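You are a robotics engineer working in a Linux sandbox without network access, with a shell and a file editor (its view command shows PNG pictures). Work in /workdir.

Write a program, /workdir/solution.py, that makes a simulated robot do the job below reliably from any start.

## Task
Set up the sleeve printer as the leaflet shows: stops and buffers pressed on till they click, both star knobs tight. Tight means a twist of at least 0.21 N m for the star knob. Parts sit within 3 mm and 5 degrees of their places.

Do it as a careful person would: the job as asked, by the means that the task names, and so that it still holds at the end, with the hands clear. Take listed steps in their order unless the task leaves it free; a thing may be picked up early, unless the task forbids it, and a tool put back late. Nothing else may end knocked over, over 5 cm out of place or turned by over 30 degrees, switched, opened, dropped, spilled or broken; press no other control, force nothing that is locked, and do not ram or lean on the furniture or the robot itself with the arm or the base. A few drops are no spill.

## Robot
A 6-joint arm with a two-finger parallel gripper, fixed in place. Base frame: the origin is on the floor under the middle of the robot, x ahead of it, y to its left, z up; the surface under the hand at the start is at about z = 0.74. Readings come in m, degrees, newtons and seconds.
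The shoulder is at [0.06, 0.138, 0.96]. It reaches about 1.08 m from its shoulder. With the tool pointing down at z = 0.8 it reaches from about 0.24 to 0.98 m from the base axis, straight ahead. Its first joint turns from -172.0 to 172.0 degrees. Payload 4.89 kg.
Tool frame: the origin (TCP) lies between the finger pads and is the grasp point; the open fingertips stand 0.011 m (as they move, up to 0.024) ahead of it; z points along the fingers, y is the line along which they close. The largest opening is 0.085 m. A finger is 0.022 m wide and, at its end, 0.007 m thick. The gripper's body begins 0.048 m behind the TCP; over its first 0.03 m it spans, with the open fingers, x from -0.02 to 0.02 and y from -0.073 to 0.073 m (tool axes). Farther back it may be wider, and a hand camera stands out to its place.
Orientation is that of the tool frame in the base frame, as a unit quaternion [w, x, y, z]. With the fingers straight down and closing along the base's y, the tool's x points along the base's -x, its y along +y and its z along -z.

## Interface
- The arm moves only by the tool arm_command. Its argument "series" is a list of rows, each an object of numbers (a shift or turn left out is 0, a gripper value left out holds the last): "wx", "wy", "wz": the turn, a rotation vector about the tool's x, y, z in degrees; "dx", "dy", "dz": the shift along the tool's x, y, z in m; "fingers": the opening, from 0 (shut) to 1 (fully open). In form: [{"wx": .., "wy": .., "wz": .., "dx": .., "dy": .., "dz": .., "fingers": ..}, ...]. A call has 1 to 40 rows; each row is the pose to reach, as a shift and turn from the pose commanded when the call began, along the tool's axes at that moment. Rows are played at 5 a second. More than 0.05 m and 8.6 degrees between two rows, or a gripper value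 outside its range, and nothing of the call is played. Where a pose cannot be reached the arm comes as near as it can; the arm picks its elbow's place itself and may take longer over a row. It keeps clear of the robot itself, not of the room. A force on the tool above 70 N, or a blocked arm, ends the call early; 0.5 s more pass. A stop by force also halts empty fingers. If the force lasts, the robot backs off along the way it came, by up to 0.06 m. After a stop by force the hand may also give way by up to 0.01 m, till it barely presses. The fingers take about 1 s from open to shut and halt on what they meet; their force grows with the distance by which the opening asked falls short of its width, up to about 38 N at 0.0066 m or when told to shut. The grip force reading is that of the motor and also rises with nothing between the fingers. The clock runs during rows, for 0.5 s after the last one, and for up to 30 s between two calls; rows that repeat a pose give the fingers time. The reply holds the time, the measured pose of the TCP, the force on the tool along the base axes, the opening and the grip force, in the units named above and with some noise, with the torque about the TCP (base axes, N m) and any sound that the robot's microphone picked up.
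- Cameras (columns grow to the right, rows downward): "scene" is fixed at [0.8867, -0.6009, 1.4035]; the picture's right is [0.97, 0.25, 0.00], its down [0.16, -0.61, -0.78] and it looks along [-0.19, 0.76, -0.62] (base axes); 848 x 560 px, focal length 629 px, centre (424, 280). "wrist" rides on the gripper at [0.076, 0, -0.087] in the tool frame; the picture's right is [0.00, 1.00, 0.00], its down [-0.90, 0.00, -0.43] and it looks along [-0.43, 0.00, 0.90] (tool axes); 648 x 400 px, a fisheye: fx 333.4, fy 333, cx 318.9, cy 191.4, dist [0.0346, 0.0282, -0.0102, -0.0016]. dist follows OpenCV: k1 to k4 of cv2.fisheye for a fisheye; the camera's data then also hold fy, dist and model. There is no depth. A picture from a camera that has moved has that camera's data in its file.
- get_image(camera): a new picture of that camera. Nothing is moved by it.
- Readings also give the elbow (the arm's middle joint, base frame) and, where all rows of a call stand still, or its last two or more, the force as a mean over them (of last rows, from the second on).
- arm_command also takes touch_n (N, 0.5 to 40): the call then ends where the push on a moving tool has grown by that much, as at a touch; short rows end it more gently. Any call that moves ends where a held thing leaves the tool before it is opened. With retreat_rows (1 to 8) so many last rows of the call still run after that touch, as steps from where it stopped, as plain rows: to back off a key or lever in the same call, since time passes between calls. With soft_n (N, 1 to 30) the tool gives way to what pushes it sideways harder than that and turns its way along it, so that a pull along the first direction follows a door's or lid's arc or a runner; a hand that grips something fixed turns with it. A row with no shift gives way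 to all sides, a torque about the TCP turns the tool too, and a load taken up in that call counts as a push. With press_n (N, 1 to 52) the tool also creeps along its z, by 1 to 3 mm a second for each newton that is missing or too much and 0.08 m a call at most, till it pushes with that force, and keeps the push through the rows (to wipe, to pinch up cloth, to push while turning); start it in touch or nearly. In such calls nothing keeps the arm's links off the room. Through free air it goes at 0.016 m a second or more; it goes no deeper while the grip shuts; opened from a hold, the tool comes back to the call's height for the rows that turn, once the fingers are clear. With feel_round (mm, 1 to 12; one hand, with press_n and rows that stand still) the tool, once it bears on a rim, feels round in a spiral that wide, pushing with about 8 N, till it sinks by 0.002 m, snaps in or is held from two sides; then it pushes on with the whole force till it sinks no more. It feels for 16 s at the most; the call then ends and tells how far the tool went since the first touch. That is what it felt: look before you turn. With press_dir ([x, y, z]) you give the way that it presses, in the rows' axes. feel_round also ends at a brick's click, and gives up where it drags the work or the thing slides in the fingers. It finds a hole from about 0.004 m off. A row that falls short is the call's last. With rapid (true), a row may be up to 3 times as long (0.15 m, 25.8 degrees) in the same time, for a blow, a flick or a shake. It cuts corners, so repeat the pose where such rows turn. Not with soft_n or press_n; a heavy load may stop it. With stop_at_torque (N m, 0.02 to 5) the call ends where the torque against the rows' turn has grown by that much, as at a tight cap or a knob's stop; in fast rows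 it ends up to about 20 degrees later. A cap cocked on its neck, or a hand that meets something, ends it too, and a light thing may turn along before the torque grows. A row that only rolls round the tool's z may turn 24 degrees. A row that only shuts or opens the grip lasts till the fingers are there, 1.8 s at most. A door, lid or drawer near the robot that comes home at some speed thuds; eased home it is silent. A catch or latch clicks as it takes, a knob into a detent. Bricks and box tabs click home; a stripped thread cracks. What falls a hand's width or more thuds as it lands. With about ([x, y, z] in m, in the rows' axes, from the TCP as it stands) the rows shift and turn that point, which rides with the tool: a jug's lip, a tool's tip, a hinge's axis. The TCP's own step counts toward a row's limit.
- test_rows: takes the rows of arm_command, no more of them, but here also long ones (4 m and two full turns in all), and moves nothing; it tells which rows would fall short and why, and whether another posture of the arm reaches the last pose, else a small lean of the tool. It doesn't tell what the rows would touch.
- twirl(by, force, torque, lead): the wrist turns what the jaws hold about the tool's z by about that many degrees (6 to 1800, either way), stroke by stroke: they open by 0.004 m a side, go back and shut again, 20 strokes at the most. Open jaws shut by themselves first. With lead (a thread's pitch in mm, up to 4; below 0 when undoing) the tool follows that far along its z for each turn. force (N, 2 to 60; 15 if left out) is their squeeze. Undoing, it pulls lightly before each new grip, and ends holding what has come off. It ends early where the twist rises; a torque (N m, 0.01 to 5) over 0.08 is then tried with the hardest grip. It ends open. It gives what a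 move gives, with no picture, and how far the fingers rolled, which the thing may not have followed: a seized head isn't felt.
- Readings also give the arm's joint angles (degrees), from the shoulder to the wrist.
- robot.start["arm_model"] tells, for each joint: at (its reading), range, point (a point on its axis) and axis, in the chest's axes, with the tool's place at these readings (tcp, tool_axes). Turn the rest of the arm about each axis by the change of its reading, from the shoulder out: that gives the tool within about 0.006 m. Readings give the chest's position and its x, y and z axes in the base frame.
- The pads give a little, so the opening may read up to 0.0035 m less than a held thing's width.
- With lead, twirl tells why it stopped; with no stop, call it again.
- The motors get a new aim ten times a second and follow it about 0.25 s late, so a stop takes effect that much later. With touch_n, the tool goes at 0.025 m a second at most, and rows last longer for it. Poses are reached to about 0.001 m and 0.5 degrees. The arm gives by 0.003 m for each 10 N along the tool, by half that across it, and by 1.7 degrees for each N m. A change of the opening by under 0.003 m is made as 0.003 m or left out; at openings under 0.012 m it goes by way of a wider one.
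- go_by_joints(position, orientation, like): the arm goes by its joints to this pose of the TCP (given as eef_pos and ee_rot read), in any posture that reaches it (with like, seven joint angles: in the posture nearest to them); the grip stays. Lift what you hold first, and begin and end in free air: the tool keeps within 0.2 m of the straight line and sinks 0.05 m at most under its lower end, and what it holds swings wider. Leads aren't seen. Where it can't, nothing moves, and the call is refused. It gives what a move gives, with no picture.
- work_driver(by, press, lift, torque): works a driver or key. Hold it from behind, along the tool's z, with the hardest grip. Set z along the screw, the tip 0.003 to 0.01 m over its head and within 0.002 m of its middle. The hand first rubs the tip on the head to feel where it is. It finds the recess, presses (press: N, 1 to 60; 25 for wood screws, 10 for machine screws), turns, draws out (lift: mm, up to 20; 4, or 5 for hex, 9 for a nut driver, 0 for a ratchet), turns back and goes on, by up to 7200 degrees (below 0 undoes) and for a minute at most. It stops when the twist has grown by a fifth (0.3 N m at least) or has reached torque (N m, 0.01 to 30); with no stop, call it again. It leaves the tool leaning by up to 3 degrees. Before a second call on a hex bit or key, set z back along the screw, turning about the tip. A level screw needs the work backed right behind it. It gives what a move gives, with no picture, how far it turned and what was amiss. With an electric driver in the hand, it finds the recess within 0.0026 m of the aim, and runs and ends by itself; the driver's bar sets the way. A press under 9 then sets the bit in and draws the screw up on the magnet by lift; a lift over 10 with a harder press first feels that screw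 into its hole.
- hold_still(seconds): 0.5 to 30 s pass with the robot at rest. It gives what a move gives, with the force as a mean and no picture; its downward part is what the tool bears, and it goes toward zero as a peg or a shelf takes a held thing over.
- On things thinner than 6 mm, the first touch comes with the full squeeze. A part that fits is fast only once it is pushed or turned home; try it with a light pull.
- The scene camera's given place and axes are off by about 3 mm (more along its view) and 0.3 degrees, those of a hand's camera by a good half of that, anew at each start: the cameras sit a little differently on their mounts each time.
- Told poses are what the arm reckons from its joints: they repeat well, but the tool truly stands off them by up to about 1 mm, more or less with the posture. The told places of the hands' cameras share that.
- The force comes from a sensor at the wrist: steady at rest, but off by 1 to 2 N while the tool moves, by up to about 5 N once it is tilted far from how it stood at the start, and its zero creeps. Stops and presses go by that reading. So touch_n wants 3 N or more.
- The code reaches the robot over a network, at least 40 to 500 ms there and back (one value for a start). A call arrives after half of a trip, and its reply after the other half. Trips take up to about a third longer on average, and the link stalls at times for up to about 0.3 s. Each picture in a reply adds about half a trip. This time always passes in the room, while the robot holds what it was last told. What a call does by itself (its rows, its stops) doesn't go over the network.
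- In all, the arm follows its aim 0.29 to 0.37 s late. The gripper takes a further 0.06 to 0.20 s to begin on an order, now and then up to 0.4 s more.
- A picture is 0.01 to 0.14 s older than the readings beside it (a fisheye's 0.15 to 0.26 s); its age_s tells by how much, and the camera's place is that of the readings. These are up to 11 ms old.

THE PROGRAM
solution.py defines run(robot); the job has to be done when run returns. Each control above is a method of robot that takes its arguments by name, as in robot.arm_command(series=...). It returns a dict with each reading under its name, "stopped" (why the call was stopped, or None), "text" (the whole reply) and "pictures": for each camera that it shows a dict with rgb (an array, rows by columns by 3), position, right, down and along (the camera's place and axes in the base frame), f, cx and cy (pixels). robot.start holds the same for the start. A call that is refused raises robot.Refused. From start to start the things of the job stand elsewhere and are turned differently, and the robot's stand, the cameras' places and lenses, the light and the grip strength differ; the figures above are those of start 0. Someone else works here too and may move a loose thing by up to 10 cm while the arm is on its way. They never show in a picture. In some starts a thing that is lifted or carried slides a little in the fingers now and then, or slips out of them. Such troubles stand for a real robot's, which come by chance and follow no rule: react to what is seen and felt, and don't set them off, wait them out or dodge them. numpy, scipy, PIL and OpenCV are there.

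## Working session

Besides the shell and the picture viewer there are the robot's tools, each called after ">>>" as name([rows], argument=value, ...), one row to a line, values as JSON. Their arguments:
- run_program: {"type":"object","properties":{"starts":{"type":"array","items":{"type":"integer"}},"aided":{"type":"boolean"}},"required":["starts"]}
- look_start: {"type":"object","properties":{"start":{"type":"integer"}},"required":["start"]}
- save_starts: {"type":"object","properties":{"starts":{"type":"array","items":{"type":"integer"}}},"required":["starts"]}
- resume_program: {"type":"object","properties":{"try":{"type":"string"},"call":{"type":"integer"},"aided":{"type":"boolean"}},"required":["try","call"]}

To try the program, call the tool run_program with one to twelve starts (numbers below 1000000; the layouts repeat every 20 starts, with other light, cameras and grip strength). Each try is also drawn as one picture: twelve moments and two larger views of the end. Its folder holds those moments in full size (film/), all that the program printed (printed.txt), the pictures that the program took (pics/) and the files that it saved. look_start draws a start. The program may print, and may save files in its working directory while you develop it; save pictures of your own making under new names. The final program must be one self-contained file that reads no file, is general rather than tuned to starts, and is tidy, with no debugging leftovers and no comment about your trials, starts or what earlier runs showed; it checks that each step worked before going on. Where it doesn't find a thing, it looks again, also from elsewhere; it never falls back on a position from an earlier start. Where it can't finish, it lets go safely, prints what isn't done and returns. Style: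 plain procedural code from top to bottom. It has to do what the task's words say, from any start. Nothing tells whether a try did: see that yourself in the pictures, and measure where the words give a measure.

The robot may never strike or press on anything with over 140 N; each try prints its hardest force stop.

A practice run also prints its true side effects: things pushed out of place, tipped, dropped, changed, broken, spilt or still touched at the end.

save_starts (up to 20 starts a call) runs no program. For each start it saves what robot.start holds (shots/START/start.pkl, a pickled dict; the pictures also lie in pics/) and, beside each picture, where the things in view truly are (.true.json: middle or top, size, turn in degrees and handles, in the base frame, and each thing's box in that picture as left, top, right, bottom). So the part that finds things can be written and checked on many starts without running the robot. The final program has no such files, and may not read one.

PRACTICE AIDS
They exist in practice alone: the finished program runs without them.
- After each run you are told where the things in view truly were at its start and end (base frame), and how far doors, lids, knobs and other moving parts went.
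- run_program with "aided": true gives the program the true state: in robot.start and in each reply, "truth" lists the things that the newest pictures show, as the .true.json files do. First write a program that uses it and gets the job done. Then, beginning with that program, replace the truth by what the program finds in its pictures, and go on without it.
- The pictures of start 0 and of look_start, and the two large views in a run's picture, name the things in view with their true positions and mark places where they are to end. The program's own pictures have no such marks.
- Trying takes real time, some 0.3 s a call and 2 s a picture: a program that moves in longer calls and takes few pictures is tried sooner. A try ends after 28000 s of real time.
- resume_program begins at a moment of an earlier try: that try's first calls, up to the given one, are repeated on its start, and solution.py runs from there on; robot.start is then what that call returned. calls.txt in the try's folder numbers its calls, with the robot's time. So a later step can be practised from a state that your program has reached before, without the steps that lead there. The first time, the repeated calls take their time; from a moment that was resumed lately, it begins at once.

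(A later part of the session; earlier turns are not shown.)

```bash
cd /workdir && ls runs | tail -30 && cat build.sh && wc -l src/*.py && cat dev/odd.sh dev/lg.sh
```

```text
009_start27
010_start11
010_start14
010_start2
011_start2
012_start11
012_start14
012_start2
013_start2
014_start2
015_start0
015_start1
015_start10
015_start12
015_start15
015_start16
015_start17
015_start5
015_start6
015_start7
015_start8
015_start9
016_start23
016_start24
016_start33
016_start38
016_start39
016_start41
016_start45
016_start52
#!/bin/sh
# build.sh [extra files]: src/*.py plus the extras -> solution.py
cd /workdir; cat src/*.py "$@" > solution.py; python3 -m py_compile solution.py && wc -l solution.py
   78 src/10_geometry.py
  232 src/20_shapes.py
  142 src/30_vision.py
  160 src/40_search.py
  144 src/50_motion.py
   69 src/55_room.py
  184 src/60_looking.py
  124 src/70_grips.py
  185 src/80_handling.py
   73 src/90_job.py
 1391 total
#!/bin/sh
for d in $(ls -d /workdir/runs/$1_start* | sort -V); do echo "== $(basename $d) $(tail -1 $d/log.txt)"
grep -E "FAILED|False|SLIDE|STALE|feel_round|survey|plan_move none|Error|heard: [^s]|heard: s[^n]|settle_at|left the tool|blocked|falls short|fell short|press_n.: 52" $d/log.txt | grep -v -E "refitted|^ +5[0-9] .*survey missing \[\]" | sed -E "s/ +/ /g; s/> arm_command //; s/\{.press_n.: 9, .feel_round.: 3\}/FEEL/; s/ T \[[^]]*\]//; s/the tool went since the first touch/went/; s/\| stopped in row .: /:/" | cut -c1-${W:-135}; done
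#!/bin/sh
# lg.sh RUN [from-call] [to-call]: short log
awk -v a=${2:-0} -v b=${3:-99999} '$1+0>=a && $1+0<=b' /workdir/runs/$1/log.txt | grep -v -E "refitted [a-z]+ views . ok True sup 1\.[5-9]|insert True|press_home True|press_n.: (20|35)|sits_on True|stopped in row [0-9]+: the force on the tool changed" | sed -E 's/ +/ /g' | cut -c1-${W:-170}
```

```bash
cd /workdir && cat src/10_geometry.py src/20_shapes.py src/50_motion.py src/55_room.py
```

```text
"""Sets up the sleeve printer in the order of its leaflet.

Lengths are in mm and angles in degrees. A pose is a 4 x 4 matrix. A thing is a dict with
its kind and its pose; its own frame has the origin in the middle of its underside.
"""
import functools
import itertools

import cv2
import numpy as np
from numpy.linalg import inv, norm
from scipy.optimize import least_squares
from scipy.spatial.transform import Rotation

UP = np.array([0.0, 0.0, 1.0])

state = {}


class Unfinished(Exception):
    """The job cannot be carried on."""


# ---------------------------------------------------------------- geometry

def unit(vectors):
    return vectors / (np.sqrt(np.einsum("...i,...i", vectors, vectors))[..., None] + 1e-12)


def pose(place=(0, 0, 0), turn=(0, 0, 0)):
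    """The pose with this place and rotation vector; rows of them give a stack of poses."""
    place, turn = np.broadcast_arrays(np.asarray(place, float), np.asarray(turn, float))
    frame = np.zeros(place.shape[:-1] + (4, 4))
    frame[..., :3, :3] = Rotation.from_rotvec(np.array(turn), degrees=True).as_matrix()
    frame[..., :3, 3] = place
    frame[..., 3, 3] = 1
    return frame


def frame_of(place, x_axis, z_axis):
    frame = pose(place)
    z_axis = unit(np.asarray(z_axis, float))
    y_axis = unit(np.cross(z_axis, x_axis))
    frame[:3, :3] = np.column_stack([np.cross(y_axis, z_axis), y_axis, z_axis])
    return frame


def turn_of(frame):
    return Rotation.from_matrix(frame[:3, :3]).as_rotvec(degrees=True)


def heading(angle):
    return np.array([np.cos(np.radians(angle)), np.sin(np.radians(angle)), 0.0])


def angle_between(a, b):
    return np.degrees(np.arctan2(norm(np.cross(a, b)), np.dot(a, b)))


def tilt_of(frame):
    return angle_between(frame[:3, 2], UP)


def turned(frame, vectors):
    return np.asarray(vectors) @ np.swapaxes(frame[..., :3, :3], -1, -2)


def placed(frame, points):
    shift = frame[:3, 3] if frame.ndim == 2 else frame[:, None, :3, 3]
    return turned(frame, points) + shift


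def moved(frame, shift=(0, 0, 0), turn=(0, 0, 0), about=None):
    """The pose turned about a point and then shifted, both along the base's axes."""
    about = frame[:3, 3] if about is None else about
    return pose(about + np.asarray(shift), turn) @ pose(-about) @ frame


# ---------------------------------------------------------------- shapes

# The least and the greatest tone of each colour: log(red / green), log(blue / green) and
# log(green), all against the grey of the table.
COLOURS = {
    None: [(9, 9, 9), (9, 9, 9)],
    "mint": [(-0.15, -0.1, -0.6), (-0.05, 0.1, 1)],
    "blue": [(-0.9, 0.3, -3), (-0.14, 1.3, 1)],
    "black": [(-0.1, 0, -4), (0.08, 0.3, -0.5)],
    "hole": [(-0.3, -1, -4), (0.6, 0.4, -0.4)],
    "cream": [(-0.02, -0.08, 0.25), (0.07, 0.08, 1)],
    "lit cream": [(-0.02, -0.08, 0.42), (0.07, 0.08, 1.2)],
    "steel": [(-0.04, -0.1, -0.3), (0.05, 0.2, 1)],
    "white": [(-0.07, 0.07, 0.4), (0.04, 0.25, 1)],
    "paper": [(-0.05, -0.05, 0.25), (0.08, 0.2, 1)],
    "orange": [(0.28, -1, -0.7), (0.5, -0.35, 0.5)],
    "mesh": [(0.14, -3, -1), (0.8, -0.8, 0.7)],
    "pine": [(0.17, -0.8, -0.6), (0.4, -0.33, 0.6)],
    "ply": [(0.1, -0.34, -0.6), (0.2, -0.13, 0.5)],
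    "brown": [(0.1, -0.35, -2), (0.3, 0, -0.4)],
}
TONES = np.array(list(COLOURS.values()), np.float32)


def rectangle(length, width, x=0.0, y=0.0):
    return np.array([[-1, -1], [1, -1], [1, 1], [-1, 1]]) * [length / 2, width / 2] + [x, y]


def circle(radius, x=0.0, y=0.0, lobes=0.0, corners=24):
    angle = np.arange(corners) * 2 * np.pi / corners
    radii = radius + lobes * np.cos(6 * angle)
    return np.column_stack([x + radii * np.cos(angle), y + radii * np.sin(angle)])


def edge(start, end, left_face, right_face, sharp, colour, spacing):
    """Rows of: point, direction, the normals of both faces, sharpness and colour."""
    start, end = np.array(start, float), np.array(end, float)
    count = max(1, round(norm(end - start) / spacing))
    return [np.r_[start + (end - start) * (i + 0.5) / count, unit(end - start),
                  left_face, right_face, sharp, list(COLOURS).index(colour)] for i in range(count)]


def prism(outline, bottom, top, spacing, colour=None):
    """The edges of an upright body; an outline that runs clockwise makes an opening."""
    rows = []
    for before, a, b in zip(np.roll(outline, 1, 0), outline, np.roll(outline, -1, 0)):
        side, last = (unit(np.cross(np.r_[d, 0], UP)) for d in (b - a, a - before))
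        rows += edge([*a, top], [*b, top], UP, side, True, colour, spacing)
        rows += edge([*b, bottom], [*a, bottom], -UP, side, True, colour, spacing)
        rows += edge([*a, bottom], [*a, top], last, side, side @ last < 0.1, colour, spacing)
    return rows


def mark(outline, height, colour=None, spacing=9.0, facing=1):
    """The edges of a hole or a patch in a face that looks up, or down if facing is -1."""
    outline = outline[::facing]
    return [row for a, b in zip(outline, np.roll(outline, -1, 0))
            for row in edge([*a, height], [*b, height], facing * UP, 0 * UP, False, colour, spacing)]


def block(length, width, bottom, top, x=0.0, y=0.0, radius=0.0):
    """A solid for clearances: its pose, its half sizes and the radius of its upright corners."""
    return pose([x, y, (bottom + top) / 2]), np.array([length, width, top - bottom]) / 2, radius


def rod(radius, bottom, top, x=0.0, y=0.0):
    return block(2 * radius, 2 * radius, bottom, top, x, y, radius)


def shape(size, cue, edges, solids=None, rests=(0,), alike=180, cues_at=((0, 0),)):
    """A kind of thing. The cue is the colour, width and height of the patch that gives it away,
    rests are the tilts at which it may lie, and it is the same after a turn by alike."""
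    return {"size": np.array(size, float), "cue": cue, "edges": np.array(edges), "rests": rests,
            "solids": solids or [block(*size[:2], 0, size[2])], "alike": alike, "cues_at": cues_at}


def plug(height, colour, rim_colour):
    edges = prism(circle(9), 0, height, 4, rim_colour)
    return shape((18, 18, height), (colour, 18, 11), edges, [rod(9, 0, height)], (0, 90, 45), 15)


def slot_walls(x, y, bottom):
    return [block(99.7, 11.7, bottom, bottom + 22.5, x, y + 9.65 * side) for side in (-1, 1)]


TABLE = 740.0
SHOULDER = np.array([60.0, 0.0, 960.0])
DECK = 27.4
FURNITURE = ("base", "leaflet", "board")
PLUGS = ("stop", "buffer")
NUMBERS = {"leaflet": 1, "base": 1, "screen": 1, "bed": 1, "pack": 1, "squeegee": 1, "board": 1,
           "stop": 3, "buffer": 2, "knob": 2, "plate": 2}
STOP_PINS = [(-141.5, 38), (-70, -0.5), (70, -0.5)]
BUFFER_PINS = [(-125, -24.5), (125, -24.5)]
BED_PINS = [(-123, 38), (123, 38)]
STUDS = [(-90, 100.5), (90, 100.5)]
CRADLE = (-52, -94)
SLOT = (120, -94)
RACK = (-55, 120)
PIN_TOP = DECK + 10
HINGE_TOP = DECK + 19.6
STUD_TOP = DECK + 65.5
HOLDER_TOP = DECK + 22.5

DISCS = np.array([row for pins, colour in ((STOP_PINS, "blue"), (BUFFER_PINS, "hole"))
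                  for pin in pins for row in mark(circle(8.4, *pin), DECK, colour)])

SHAPES = {
    "base": shape(
        (350, 280, DECK), ("blue", 14, DECK),
        prism(rectangle(350, 280), 0, DECK - 0.6, 16, "pine") + list(DISCS)
        + prism(rectangle(99.7, 31, *SLOT), DECK, HOLDER_TOP, 10, "brown")
        + mark(rectangle(91.5, 7.6, *SLOT), HOLDER_TOP),
        [block(350, 280, 0, DECK), *slot_walls(*SLOT, DECK),
         block(226, 46, DECK, HINGE_TOP, 0, 108), block(266, 18, DECK, DECK + 24, 0, 129)]
        + [block(4, 55, DECK, DECK + 7.4, CRADLE[0] + 114.5 * side, CRADLE[1]) for side in (-1, 1)]
        + [block(78, 4, DECK, DECK + 7.4, CRADLE[0] + 75 * end, CRADLE[1] + 25.5 * side)
           for end in (-1, 1) for side in (-1, 1)]
        + [rod(4, HINGE_TOP, STUD_TOP, *stud) for stud in STUDS]
        + [rod(2.5, DECK, PIN_TOP, *pin) for pin in STOP_PINS + BUFFER_PINS + BED_PINS],
        alike=360, cues_at=STOP_PINS),
    "board": shape(
        (245, 310, 6), ("ply", 245, 6),
        prism(rectangle(245, 310), 0, 6, 12, "ply")
        + prism(rectangle(99.7, 31, *RACK), 6, 28.5, 8, "brown"),
        [block(245, 310, 0, 6), *slot_walls(*RACK, 6)], alike=360),
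    "leaflet": shape(
        (420, 306, 2), ("paper", 250, 135), mark(rectangle(420, 306), 2, "paper", 12),
        [block(420, 306, -60, 2)], (60,), 360),
    "bed": shape(
        (262, 56, 18), ("mint", 120, 18),
        prism(rectangle(262, 56), 0, 18, 8, "mint")
        + [row for x in (-123, 123) for row in mark(circle(3.4, x, corners=16), 18, "hole")]),
    "stop": plug(19, "blue", "blue"),
    "buffer": plug(20, "black", "hole"),
    "screen": shape(
        (300, 150, 22), ("mesh", 120, 2),
        prism(rectangle(300, 150), 0, 22, 12, "pine") + prism(rectangle(250, 100)[::-1], 1, 22, 12)
        + mark(rectangle(250, 100), 22, "mesh", 14)
        + [row for x in (-90, 90) for row in mark(circle(4.65, x, 62.5), 22, "hole")],
        [block(300, 150, 0, 1)] + [block(300, 25, 0, 22, 0, y) for y in (-62.5, 62.5)]
        + [block(25, 150, 0, 22, x) for x in (-137.5, 137.5)], alike=360),
    "plate": shape(
        (44, 24, 9), ("hole", 9.5, 9),
        prism(rectangle(44, 24), 0, 9, 4, "steel") + mark(circle(4.75), 9, "hole")),
    "knob": shape(
        (34, 30.6, 24), ("lit cream", 30, 20),
        prism(circle(15.2, lobes=1.8, corners=36), 10, 24, 7, "cream")
        + prism(circle(9), 0, 10, 5, "cream") + mark(circle(4, corners=12), 0, facing=-1),
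        [rod(9, 0, 10), rod(15.2, 10, 24)], (0, 90, 65, 180), 60),
    "pack": shape(
        (222, 44, 20), ("white", 120, 20),
        prism(rectangle(222, 44), 0, 20, 8, "white") + mark(rectangle(30, 44), 20, "pine")),
    "squeegee": shape(
        (90, 17, 78), ("orange", 40, 55), prism(rectangle(88.5, 15.8), 22.5, 77.3, 6, "orange"),
        [block(90, 17, 22, 78), block(90, 6, 0, 22)], (0, 85)),
}


def is_large(kind):
    return SHAPES[kind]["size"][0] > 200


def finger_reach(opening):
    """How far the fingertips stand ahead of the TCP; they swing forward as they shut."""
    return np.sqrt(57.5 ** 2 - (opening / 2 - 5.7) ** 2) - 33


def hand_solids(opening):
    tip, gap = finger_reach(opening), opening / 2
    solids = [rod(42, -260, -62), block(38, 32, -120, -82, 81), block(25, 36, -125, -80, -52.5)]
    for side in (-1, 1):
        solids += [block(width, depth, tip - root, tip - end, 0, side * (gap + depth / 2))
                   for width, depth, root, end in
                   [(22, 7.5, 38, 0), (20, 13.5, 45, 12), (30, 22, 60, 38), (36, 31, 62, 44)]]
        solids.append(block(39, 60 + gap / 6, -90, tip - 60, 0, side * (35 + gap / 12)))
    return solids


def solids_of(things):
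    return [(thing["pose"] @ frame, half, radius) for thing in things
            for frame, half, radius in SHAPES[thing["kind"]]["solids"]]


def distance_to(solids, points, limit=30.0):
    """The distance of each point from the nearest solid: below 0 inside, at most the limit."""
    flat = points.reshape(-1, 3)
    nearest = np.full(len(flat), limit)
    low, high = flat.min(axis=0) - limit, flat.max(axis=0) + limit
    for frame, half, radius in solids:
        extent = np.abs(frame[:3, :3]) @ half
        if np.all(frame[:3, 3] + extent > low) and np.all(frame[:3, 3] - extent < high):
            x, y, z = np.abs(frame[:3, :3].T @ (flat - frame[:3, 3]).T) - half[:, None]
            near = np.flatnonzero((x < limit) & (y < limit) & (z < limit))
            x, y = x[near] + radius, y[near] + radius
            side = np.hypot(np.maximum(x, 0), np.maximum(y, 0)) + np.minimum(np.maximum(x, y), 0) - radius
            nearest[near] = np.minimum(nearest[near], np.maximum(side, z[near]))
    return nearest.reshape(points.shape[:-1])


def surface_of(solids, spacing):
    """Points spread over the solids' faces and edges."""
    points = []
    for frame, half, radius in solids:
        grid = np.array(list(itertools.product(
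            *(np.linspace(-h, h, int(np.ceil(2 * h / spacing)) + 1) for h in half))))
        grid = grid[np.any(np.abs(grid) > half - 1e-6, axis=1)]
        core = np.clip(grid[:, :2], radius - half[:2], half[:2] - radius)
        beyond = grid[:, :2] - core
        grid[:, :2] = core + unit(beyond) * np.abs(beyond).max(axis=1, keepdims=True)
        points.append(placed(frame, grid))
    return np.concatenate(points)


def ground_under(points, things):
    """The height of the table, or of the highest flat-lying solid, under each point."""
    heights = np.full(points.shape[:-1], state["table"])
    for frame, half, _ in solids_of(things):
        if tilt_of(frame) < 8 and min(half[:2]) > 10:
            over = np.all(np.abs((points[..., :2] - frame[:2, 3]) @ frame[:2, :2]) < half[:2], axis=-1)
            heights[over] = np.maximum(heights[over], frame[2, 3] + half[2])
    return heights


def middle_of(thing):
    return placed(thing["pose"], UP * SHAPES[thing["kind"]]["size"][2] / 2)


def others_than(thing):
    return [other for other in state["things"] if other is not thing]


# ---------------------------------------------------------------- the arm

FULL_OPENING = 85.3


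def note(reply):
    """Keeps the readings of a reply."""
    w, x, y, z = reply["ee_rot"]
    state["tool"] = pose(np.array(reply["eef_pos"]) * 1000, Rotation.from_quat([x, y, z, w]).as_rotvec(degrees=True))
    state["opening"] = reply["width"] * 1000
    state["clicks"] += "snap" in reply["text"]
    return reply


def told_camera(raw):
    return frame_of(np.array(raw["position"]) * 1000, raw["right"], raw["along"])


def picture_from(raw, camera="wrist"):
    picture = {"smooth": cv2.GaussianBlur(raw["rgb"].astype(np.float32), (0, 0), 0.6), "lens": raw,
               "tool": state["tool"], "opening": state["opening"]}
    if camera == "scene":
        picture.update({"fixed at": told_camera(raw), "grey": grey_in([picture])})
    return picture


def take_picture(camera="wrist"):
    return picture_from(state["robot"].get_image(camera=camera)["pictures"][camera], camera)


def wrist_joints(place, along):
    """Where the wrist's three joints are when the tool is at a place and points along a direction."""
    last = place - 242 * along
    reach = (last - SHOULDER)[:2]
    across = heading(np.degrees(np.arctan2(reach[1], reach[0]) + np.arccos(min(1.0, 133.4 / norm(reach)))))
    middle = last - 100 * unit(np.cross(along, across))
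    return np.array([middle - 133.4 * across, middle, last])


def wrist_axis(place, along):
    _, middle, last = wrist_joints(place, along)
    return unit(last - middle)


def roll_of(tool):
    ahead = wrist_axis(tool[:3, 3], tool[:3, 2])
    return np.degrees(np.arctan2(ahead @ tool[:3, 1], -ahead @ tool[:3, 0]))


def in_reach(tool):
    """Whether the arm gets there unstretched, and without leaning back into its own stand."""
    x, y, z = wrist_joints(tool[:3, 3], tool[:3, 2])[0] - SHOULDER
    stretch = norm([x, y, z])
    if not (185 < stretch < 808 and abs(roll_of(tool)) < 165):
        return False
    upper_arm = np.arcsin(z / stretch) + np.arccos((425 ** 2 + stretch ** 2 - 392 ** 2) / (2 * 425 * stretch))
    return np.degrees(upper_arm) < np.interp(np.degrees(np.arctan2(y, x)), (10, 35, 60), (118, 102, 95))


def way_between(start, end, step=40.0):
    """Poses from one to the other: eased at both ends, clear of the stand, never past the wrist's stop."""
    rolls = roll_of(start), roll_of(end)
    swing = angle_between(start[:3, 2], end[:3, 2]) + abs(rolls[1] - rolls[0])
    swing += angle_between(*(wrist_axis(tool[:3, 3], tool[:3, 2]) for tool in (start, end)))
    count = int(np.ceil(1.3 * max(norm(end[:3, 3] - start[:3, 3]) / step, swing / (step / 6), 0.5)))
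    nearest = min(480, *(norm((tool[:3, 3] - SHOULDER)[:2]) for tool in (start, end)))
    way = []
    for share in np.arange(1, count + 1) / count:
        share -= 0.3 * np.sin(2 * np.pi * share) / (2 * np.pi)
        between = start + (end - start) * share
        outward, along = (between[:3, 3] - SHOULDER) * [1, 1, 0], unit(between[:3, 2])
        place = between[:3, 3] + unit(outward) * max(0, nearest - norm(outward))
        roll = rolls[0] + (rolls[1] - rolls[0]) * share
        way.append(frame_of(place, -wrist_axis(place, along), along) @ pose(turn=UP * roll))
    return way


def row_of(change, opening=None):
    values = np.r_[change[:3, 3] / 1000, turn_of(change)]
    row = dict(zip(("dx", "dy", "dz", "wx", "wy", "wz"), values.tolist()))
    if opening is not None:
        row["fingers"] = float(np.clip(opening / FULL_OPENING, 0, 1))
    return row


def command(changes, opening=None, **options):
    """Plays changes of the tool's pose, given along the tool's own axes."""
    return note(state["robot"].arm_command(series=[row_of(change, opening) for change in changes], **options))


def follow(way, opening=None):
    """Goes through the poses and comes to rest. Tells whether nothing stopped the arm."""
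    steps = []
    for before, after in zip([state["tool"]] + way, way):
        change = inv(before) @ after
        count = int(max(norm(change[:3, 3]) / 43, norm(turn_of(change)) / 7)) + 1
        steps += [before @ pose(change[:3, 3] * i / count, turn_of(change) * i / count) for i in range(1, count + 1)]
    while steps:
        part, steps = steps[:18], steps[18:]
        part += [] if steps else part[-1:] * 2
        stopped = command([inv(state["tool"]) @ tool for tool in part], opening)["stopped"]
        off = inv(state["tool"]) @ part[-1]
        if stopped or norm(off[:3, 3]) > 6 or norm(turn_of(off)) > 1.5:
            return False
    return True


def shift_by(shift, step=15.0, opening=None, **options):
    """Moves straight, along the base's axes, and keeps the tool's direction as it is."""
    count = int(np.clip(np.ceil(norm(shift) / step), 1, 38))
    along = np.asarray(shift) @ state["tool"][:3, :3]
    return command([pose(along * min(i / count, 1)) for i in range(1, count + 3)], opening, **options)


def set_opening(opening):
    return command([pose()] * 3, opening)


def settle_at(tool, point=(0, 0, 0), tolerance=0.3, turn_tolerance=0.6):
    """Brings a point of the tool close to where it is at the given pose, sideways and in turn.

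    The arm leaves out corrections that are finer than its smallest step, so each one is made
    by way of a short detour, until the reading is good."""
    for attempt in range(14):
        turn = turn_of(tool @ inv(state["tool"]))
        shift = placed(tool, point) - placed(state["tool"], point)
        askew = abs(turn[2]) > turn_tolerance or norm(turn[:2]) > 0.5
        slack = 1 + attempt / 10
        if norm(shift) > 30 or norm(turn) > 6:
            return False
        if not askew and norm(shift[:2]) < tolerance * slack and abs(shift[2]) < 1.5:
            return True
        turn = turn * (np.abs(turn) > [0.3, 0.3, turn_tolerance])
        shift, turn = (v - np.clip(v, -limit, limit) / 2 for v, limit in ((shift, 0.5), (turn, 0.25)))
        side = heading(137.5 * attempt) * (2.2 + 0.37 * (attempt % 4))
        swing = UP * (abs(turn[2]) > 0) * (1.1 + 0.17 * (attempt % 5)) * (-1) ** attempt
        about = placed(state["tool"], point)
        detour, goal = (inv(state["tool"]) @ moved(state["tool"], shift + side * far, turn + swing * far, about)
                        for far in (1, 0))
        if command([detour, goal, goal, goal])["stopped"]:
            return False
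    return norm(shift) < 2


# ---------------------------------------------------------------- keeping clear

@functools.lru_cache
def hand_points(opening):
    """Points on the hand, and the room that each needs: least at the fingertips."""
    solids = hand_solids(opening)
    points = np.concatenate([surface_of([solid], 6 if solid[1].min() < 8 else 15) for solid in solids])
    points = points[distance_to(solids, points) > -1]
    return points, 1 + 0.05 * (finger_reach(opening) - points[:, 2])


def load_points():
    """Points on the part that is held, in the tool's frame."""
    load = state["load"]
    return placed(load["in hand"], surface_of(SHAPES[load["kind"]]["solids"], 25)) if load else np.zeros((0, 3))


def slack_at(tools, opening, solids):
    """For each pose of the tool: how much more room than they need the points of hand and wrist have."""
    points, needs = hand_points(round(opening))
    points = placed(tools, points)
    joints = np.array([wrist_joints(tool[:3, 3], tool[:3, 2]) for tool in tools])
    return np.hstack([np.minimum(distance_to(solids, points), points[..., 2] - state["table"]) - needs,
                      distance_to(solids, joints, 110) - 80])


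def raised(tool, points=None):
    """The pose lifted until the hand and its load pass over everything but the leaflet,
    and drawn in as far as the arm needs for that."""
    points = np.vstack([hand_points(0)[0], load_points()]) if points is None else points
    tool = moved(tool, UP * max(0, state["table"] + 118 - placed(tool, points)[:, 2].min()))
    stretch = wrist_joints(tool[:3, 3], tool[:3, 2])[0] - SHOULDER
    return moved(tool, -unit(stretch * [1, 1, 0]) * max(0, norm(stretch) - 804) * 1.1)


def way_across(start, end):
    """The way between two raised poses, with a detour if the leaflet stands in it."""
    body = np.vstack([hand_points(0)[0], load_points()])
    leaflets = things_of("leaflet")
    away = sum((unit(leaflet["pose"][:3, 2] * [1, 1, 0]) for leaflet in leaflets), np.zeros(3))
    ways = []
    for pull, rise in ((0, 0), (60, 0), (120, 0), (60, 80), (180, 0), (120, 100), (0, 190)):
        stations = [start, end]
        if pull or rise:
            stations[1:1] = [moved(tool, away * pull + UP * rise) for tool in stations]
        way = np.array([raised(tool, body) for leg in zip(stations, stations[1:]) for tool in way_between(*leg)])
        room = slack_at(way, FULL_OPENING, solids_of(leaflets)).min(axis=1)
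        room = np.minimum(room, distance_to(solids_of(leaflets), placed(way, body)).min(axis=1))
        ways.append((room.min() - 100 * (not all(in_reach(tool) for tool in way[:-1])), list(way)))
        if ways[-1][0] >= min(10, room[-1] - 1):
            return ways[-1][1]
    return max(ways, key=lambda way: way[0])[1]


def rise():
    lift = raised(state["tool"])[:3, 3] - state["tool"][:3, 3]
    return lift[2] < 3 or not shift_by(lift, 20)["stopped"]


def travel(goal, opening=None):
    """Goes up, across and, feeling its way, down to a pose. Tells whether the tool got there."""
    if not (rise() and follow(way_across(state["tool"], raised(goal)), opening)):
        return False
    down = goal[:3, 3] - state["tool"][:3, 3]
    if down[2] < -3 and shift_by(down, 8, touch_n=7)["stopped"]:
        return False
    return norm(goal[:3, 3] - state["tool"][:3, 3]) < 6
```

```bash
cd /workdir && cat src/30_vision.py src/40_search.py
```

```text
# ---------------------------------------------------------------- pictures

PINHOLE = (1 / 3, 2 / 15, 17 / 315, 62 / 2835)  # a plain lens, written as a fisheye's series


def camera_of(picture):
    """The pose of the camera that took the picture: right, down and along."""
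    return picture["fixed at"] if "fixed at" in picture else picture["tool"] @ state["mount"]


def pixels(picture, points):
    lens = picture["lens"]
    x, y, z = np.moveaxis(placed(inv(camera_of(picture)), points).astype(np.float32), -1, 0)
    radius = np.sqrt(x * x + y * y) + 1e-6
    angle = np.minimum(np.arctan2(radius, z), 1.4)
    bend = np.zeros_like(angle)
    for k in lens.get("dist", PINHOLE)[::-1]:
        bend = (bend + float(k)) * angle * angle
    scale = angle * (1 + bend) / radius
    return np.stack([x * scale * lens["f"] + lens["cx"], y * scale * lens.get("fy", lens["f"]) + lens["cy"]], -1)


def in_frame(picture, spots, margin=4):
    height, width = picture["smooth"].shape[:2]
    column, row = spots[..., 0], spots[..., 1]
    return (column > margin) & (column < width - margin) & (row > margin) & (row < height - margin)


def sampled(image, spots):
    return cv2.remap(image, spots.astype(np.float32), None, cv2.INTER_LINEAR, borderMode=cv2.BORDER_REPLICATE)


def tones_of(picture):
    red, green, blue = np.moveaxis(np.log(picture["smooth"] / picture.get("grey", state["grey"]) + 0.04), -1, 0)
    return np.dstack([red - green, blue - green, green]).astype(np.float32)


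def grey_in(pictures):
    """The colour of the table, which most of the pictures show."""
    colours = np.concatenate([picture["smooth"][::4, ::4].reshape(-1, 3) for picture in pictures])
    least, most = colours.min(axis=1), colours.max(axis=1)
    return np.median(colours[(least > 0.7 * most) & (most > 80) & (most < 190)], axis=0)


def likeness(tones, limits):
    """From 0 to 1: how well the tones lie within the limits of a colour."""
    inside = np.minimum(tones - limits[..., 0, :], limits[..., 1, :] - tones) / np.float32([0.04, 0.06, 0.2])
    return np.clip(1 + np.minimum(np.minimum(inside[..., 0], inside[..., 1]), inside[..., 2]), 0, 1)


def open_view(picture, things=()):
    """A mask of the pixels in which neither the fingers nor these things are seen."""
    mask = np.ones(picture["smooth"].shape[:2], np.float32)
    fingers = [(picture["tool"] @ frame, *rest) for frame, *rest in hand_solids(picture["opening"])[3:]]
    for solid in fingers + solids_of(things):
        corners = pixels(picture, surface_of([solid], 100))
        cv2.fillConvexPoly(mask, cv2.convexHull(corners.round().astype(np.int32)), 0)
    return cv2.erode(mask, np.ones((7, 7)), borderValue=0)


def hidden(picture, points, things):
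    """Which points the hand or one of the things hides in the picture."""
    solids = solids_of(things) + [(picture["tool"] @ frame, half + 0.8, radius)
                                  for frame, half, radius in hand_solids(picture["opening"])[3:]]
    toward = camera_of(picture)[:3, 3] - points
    length = norm(toward, axis=-1, keepdims=True)
    steps = np.concatenate([np.minimum(np.geomspace(3, 200, 45), length - 30),
                            np.maximum(length - np.arange(40, 130, 3.0), 3)], axis=-1)
    rays = points[:, None] + unit(toward)[:, None] * steps[..., None]
    return (distance_to(solids, rays, limit=0.0) < -0.4).any(axis=1)


def outline_in(picture, edges, frames):
    """For edges at these poses: the points, a step of one pixel outward, which of them show
    in the picture, and which belong to an outline, with the colour on the inner side only."""
    points = placed(frames, edges[:, :3])
    sight = points - camera_of(picture)[:3, 3]
    length = np.sqrt(np.einsum("...i,...i", sight, sight))
    left, right = (np.einsum("...i,...i", turned(frames, edges[:, i:i + 3]), sight) < -0.02 * length
                   for i in (6, 9))
    step = unit(np.cross(sight, turned(frames, edges[:, 3:6])))
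    step *= (np.where(left, length, -length) / picture["lens"]["f"])[..., None]
    shown = (left ^ right) | (left & right & (edges[:, 12] > 0))
    return points, step, shown & in_frame(picture, pixels(picture, points)), left ^ right


def find_edges(picture, edges, frame, things, reach):
    """Looks for each edge point within so many pixels. Gives the points found, the normals of
    the planes through the camera that they lie in, and how many points were in sight."""
    points, step, shown, _ = outline_in(picture, edges, frame)
    if shown.any():
        shown[shown] = ~hidden(picture, points[shown], things)
    if not shown.any():
        return np.zeros((0, 3)), np.zeros((0, 3)), 0
    edges, points, step = edges[shown], points[shown], step[shown]
    offsets = np.arange(-reach - 0.75, reach + 0.76, 0.25)
    profile = sampled(picture["smooth"], pixels(picture, points[:, None] + step[:, None] * offsets[:, None]))
    slope = norm(profile[:, 4:] - profile[:, :-4], axis=-1)
    offsets = offsets[2:-2]
    peaks = (slope[:, 1:-1] >= slope[:, :-2]) & (slope[:, 1:-1] > slope[:, 2:])
    best = (peaks * slope[:, 1:-1] * (1 - 0.5 * (offsets[1:-1] / reach) ** 2)).argmax(axis=1) + 1
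    rows = np.arange(len(best))
    before, peak, after = (slope[rows, best + i] for i in (-1, 0, 1))
    found = peaks[rows, best - 1] & (peak > 3.5)
    shift = offsets[best] + 0.125 * (before - after) / np.minimum(before - 2 * peak + after, -1e-6)
    camera = camera_of(picture)
    sight = points + step * shift[:, None] - camera[:3, 3]
    normals = unit(np.cross(sight, turned(frame, edges[:, 3:6]))) @ camera[:3, :3]
    return edges[found, :3], normals[found], len(edges)


def misfit(picture, points, normals, frame):
    """How many pixels the thing's points at this pose lie off the edges that were found."""
    seen = placed(inv(camera_of(picture)) @ frame, points)
    return (unit(seen) * normals).sum(-1) * picture["lens"]["f"]


def fit(thing, pictures, freedom, reaches=(3, 2, 1.5), edges=None, axes=np.eye(3), others=None):
    """Fits a thing to the edges in the pictures. Freedom tells how far it may well be off: three
    shifts and three turns along the axes. Gives it with the share of its edges that fit."""
    edges = SHAPES[thing["kind"]]["edges"] if edges is None else edges
    others = others_than(thing) if others is None else others
    middle = middle_of(thing)

    def varied(change):
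        return moved(thing["pose"], *((change * freedom).reshape(2, 3) @ axes.T), middle)

    def errors(change):
        frame = varied(change)
        return np.concatenate([misfit(picture, points, normals, frame)
                               for picture, (points, normals, _) in zip(pictures, found)] + [change * 0.3])

    change = np.zeros(6)
    for reach in reaches:
        now = {**thing, "pose": varied(change)}
        found = [find_edges(picture, edges, now["pose"], others + [now], reach) for picture in pictures]
        change = least_squares(errors, change, loss="cauchy", f_scale=reach / 3, xtol=1e-3, ftol=1e-3).x
    count = sum(count for _, _, count in found)
    share = (np.abs(errors(change)[:-6]) < 0.8).sum() / max(count, 12)
    return {**thing, "pose": varied(change), "share": share, "count": count}


# ---------------------------------------------------------------- finding things

# Large parts are easily taken to lie shifted along their edges, or turned by these angles.
LOOK_ALIKES = {"bed": (0,), "pack": (0,), "screen": (0, 180), "board": (0, 90, 180, 270)}


def pits(brightness):
    """From 0 to 1: how much darker each place is than all of a small ring around it."""
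    ring = cv2.circle(np.zeros((9, 9), np.uint8), (4, 4), 4, 1)
    return np.clip(2.5 * (cv2.erode(brightness, ring) - brightness), 0, 1)


def cue_spots(kind, pictures):
    """Places on the table, the likeliest first, at which the pictures agree on a kind's cue."""
    colour, width, height = SHAPES[kind]["cue"]
    spacing = float(np.clip(width / 5, 2.5, 8))
    grid = np.moveaxis(np.mgrid[-150:1250:spacing, -600:1000:spacing, :1][..., 0], 0, -1)
    below = [thing for thing in state["things"] if thing["kind"] in ("base", "board", "bed", "screen")]
    grid[..., 2] = ground_under(grid, [] if kind in FURNITURE else below) + height
    votes, views = np.zeros((2, *grid.shape[:2]), np.float32)
    for picture in pictures:
        spots = pixels(picture, grid)
        sharp = norm(grid - camera_of(picture)[:3, 3], axis=-1) < (650 if kind != "leaflet" else 1800)
        weight = sampled(open_view(picture), spots) * sharp
        tones = sampled(tones_of(picture), spots)
        votes += weight * (pits(tones[..., 2]) if colour == "hole" else likeness(tones, np.float32(COLOURS[colour])))
        views += weight
    agreed = votes / (views + 0.5) * (norm((grid - SHOULDER)[..., :2], axis=-1) > 250)
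    near, wide = (cv2.GaussianBlur(agreed, (0, 0), width / spacing * share) for share in (0.3, 0.9))
    strength = near - wide
    size = 2 * int(width / spacing / 2) + 1
    peaks = (strength == cv2.dilate(strength, np.ones((size, size)))) & (strength > 0.07)
    spots = grid[peaks][np.argsort(-strength[peaks])]
    taken = [thing for thing in state["things"] if kind not in FURNITURE or thing["kind"] in FURNITURE]
    return [spot for spot in spots if distance_to(solids_of(taken), spot[None])[0] > 1]


def best_views(pictures, spot, count):
    """The nearest pictures in which nothing tall hides the spot."""
    tall = [thing for thing in state["things"] if thing["kind"] in ("leaflet", "squeegee")]
    clear = [picture for picture in pictures if in_frame(picture, pixels(picture, spot[None]), 12)[0]
             and not hidden(picture, spot[None], tall)[0]]
    return sorted(clear, key=lambda picture: norm(camera_of(picture)[:3, 3] - spot))[:count]


def prepared(pictures, covers=()):
    return [(picture, tones_of(picture), open_view(picture, covers)) for picture in pictures]


def evidence(edges, frames, views, reach):
    """For each pose: how many of the edges show a contrast, and the right colour, within so
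    many pixels, less those that don't; how much of its outline has the colour; and out of how much."""
    limits = TONES[edges[:, 13].astype(int)]
    score, coloured, outlined = np.zeros((3, len(frames)))
    for picture, tones, mask in views:
        points, step, shown, outline = outline_in(picture, edges, frames)
        inner, outer = (pixels(picture, points + step * reach * side) for side in (-1, 1))
        weight = shown * sampled(mask, inner)
        inner, outer = sampled(tones, inner), sampled(tones, outer)
        contrast = np.minimum(np.abs(inner - outer) @ np.float32([3, 3, 3.5]), 1)
        outline = outline & (edges[:, 13] > 0)
        inner, outer = likeness(inner, limits) * outline, likeness(outer, limits) * outline
        score += (weight * (contrast - 0.55 + 0.8 * (inner - outer))).sum(axis=1)
        coloured += (weight * inner).sum(axis=1)
        outlined += (weight * outline).sum(axis=1)
    return np.array([score, coloured, outlined])


def home_in(kind, frames, views, spread, tips=True):
    """The pose that best suits the views: the best of the guesses are varied, ever less widely."""
    model, chance = SHAPES[kind], state["chance"]
    length, _, height = model["size"]
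    sway = kind not in FURNITURE
    frames, count = frames @ pose(UP * height / 2), max(len(frames), 250)
    for size in np.geomspace(spread, 0.4, int(np.log(spread / 0.4) / np.log(1.6)) + 2):
        frames = frames[np.arange(count) % len(frames)]
        noise = chance.normal(size=(count, 6)) * size * (np.arange(count) >= 20)[:, None]
        lift = min(1, 3 / size)
        tip = lift * (size < 8) * sway * tips
        frames[:, :3, :3] = pose(turn=noise[:, 3:] * [tip, tip, 1] * 115 / length)[:, :3, :3] @ frames[:, :3, :3]
        frames[:, :3, 3] += noise[:, :3] * [1, 1, lift * (sway or 0.2)]
        edges = model["edges"][chance.permutation(len(model["edges"]))[:90 if size > 1.5 else 160]]
        score = evidence(edges, frames @ pose(-UP * height / 2), views, max(1.3, size))[0]
        frames, count = frames[np.argsort(-score)[:20]], 250
    return frames[0] @ pose(-UP * height / 2)


def judged(thing, views):
    """The thing fitted to the views, with the evidence for it from its edges that are in sight."""
    freedom = (3, 3, 1, 0, 0, 2) if thing["kind"] in FURNITURE else (3, 3, 3, 6, 6, 6)
    thing = fit(thing, [view[0] for view in views], freedom)
    edges, found = SHAPES[thing["kind"]]["edges"], np.zeros(3)
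    for view in views:
        in_sight = ~hidden(view[0], placed(thing["pose"], edges[:, :3]), state["things"])
        if in_sight.any():
            found += evidence(edges[in_sight], thing["pose"][None], [view], 1.8)[:, 0]
    return {**thing, "score": found[0], "colour": found[1] / max(found[2], 1)}


def gap_below(thing):
    """How far the thing is from the table or the nearest other thing; below 0 if it cuts in."""
    points = placed(thing["pose"], surface_of(SHAPES[thing["kind"]]["solids"], 6))
    return min(distance_to(solids_of(others_than(thing)), points).min(), points[:, 2].min() - state["table"])


def identify(kind, spot, pictures):
    """The thing of this kind that would best explain a cue at the spot, or None."""
    model, chance = SHAPES[kind], state["chance"]
    length, _, height = model["size"]
    covers = [thing for thing in state["things"] if kind == "board"]
    views = prepared(best_views(pictures, spot, 6 if kind in FURNITURE else 4), covers)
    if len(views) < (1 if kind == "leaflet" else 2):
        return None
    count, spread = 1500 if length > 100 else 300, model["cue"][1] / 5
    guesses = []
    for rest in model["rests"]:
        cues = np.array(model["cues_at"])[chance.integers(len(model["cues_at"]), size=count)]
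        cues = np.column_stack([cues, np.full(count, height / 2 if rest else model["cue"][2])])
        yaw, spin = UP * chance.uniform(0, 360, (2, count, 1))
        frames = pose(spot, yaw) @ pose(turn=(rest, 0, 0)) @ pose(turn=spin * (model["alike"] < 180)) @ pose(-cues)
        guesses.append(judged({"kind": kind, "pose": home_in(kind, frames, views, spread, rest != 90)}, views))
    best = max(guesses, key=lambda guess: guess["score"])
    for turn in LOOK_ALIKES.get(kind, ()):
        shifts = chance.uniform(-1, 1, (800, 3)) * ((40, 40, 0) if kind == "board" else (110, 0, 0))
        frame = home_in(kind, best["pose"] @ pose(shifts, UP * turn), views, 2.5)
        guesses.append(judged({"kind": kind, "pose": frame}, views))
    return max(guesses, key=lambda guess: guess["score"])


def support(thing):
    return thing["share"] + thing["score"] / max(thing["count"], 30)


def credible(thing, least=1.25):
    """Whether the pictures bear a thing out, and it neither floats nor cuts into another."""
    if is_large(thing["kind"]):
        least = min(least, 1.1)
    if support(thing) < least or thing["colour"] < least / 5:
        return False
    return thing["kind"] in FURNITURE or -6 < gap_below(thing) < 12


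def things_of(kind):
    return [thing for thing in state["things"] if thing["kind"] == kind]


def missing(kind):
    return len(things_of(kind)) < NUMBERS[kind]


def find(kind, pictures):
    """Adds things of a kind to the list until it is full. Gives those passed over, the likeliest first."""
    doubtful = []
    for spot in cue_spots(kind, pictures)[:20] if missing(kind) else []:
        thing = identify(kind, spot, pictures) if missing(kind) else None
        if thing and distance_to(solids_of(things_of(kind)), middle_of(thing)[None])[0] > 0:
            (state["things"] if credible(thing) else doubtful).append(thing)
    return sorted(doubtful, key=lambda thing: (gap_below(thing) < -8, -support(thing)))
```

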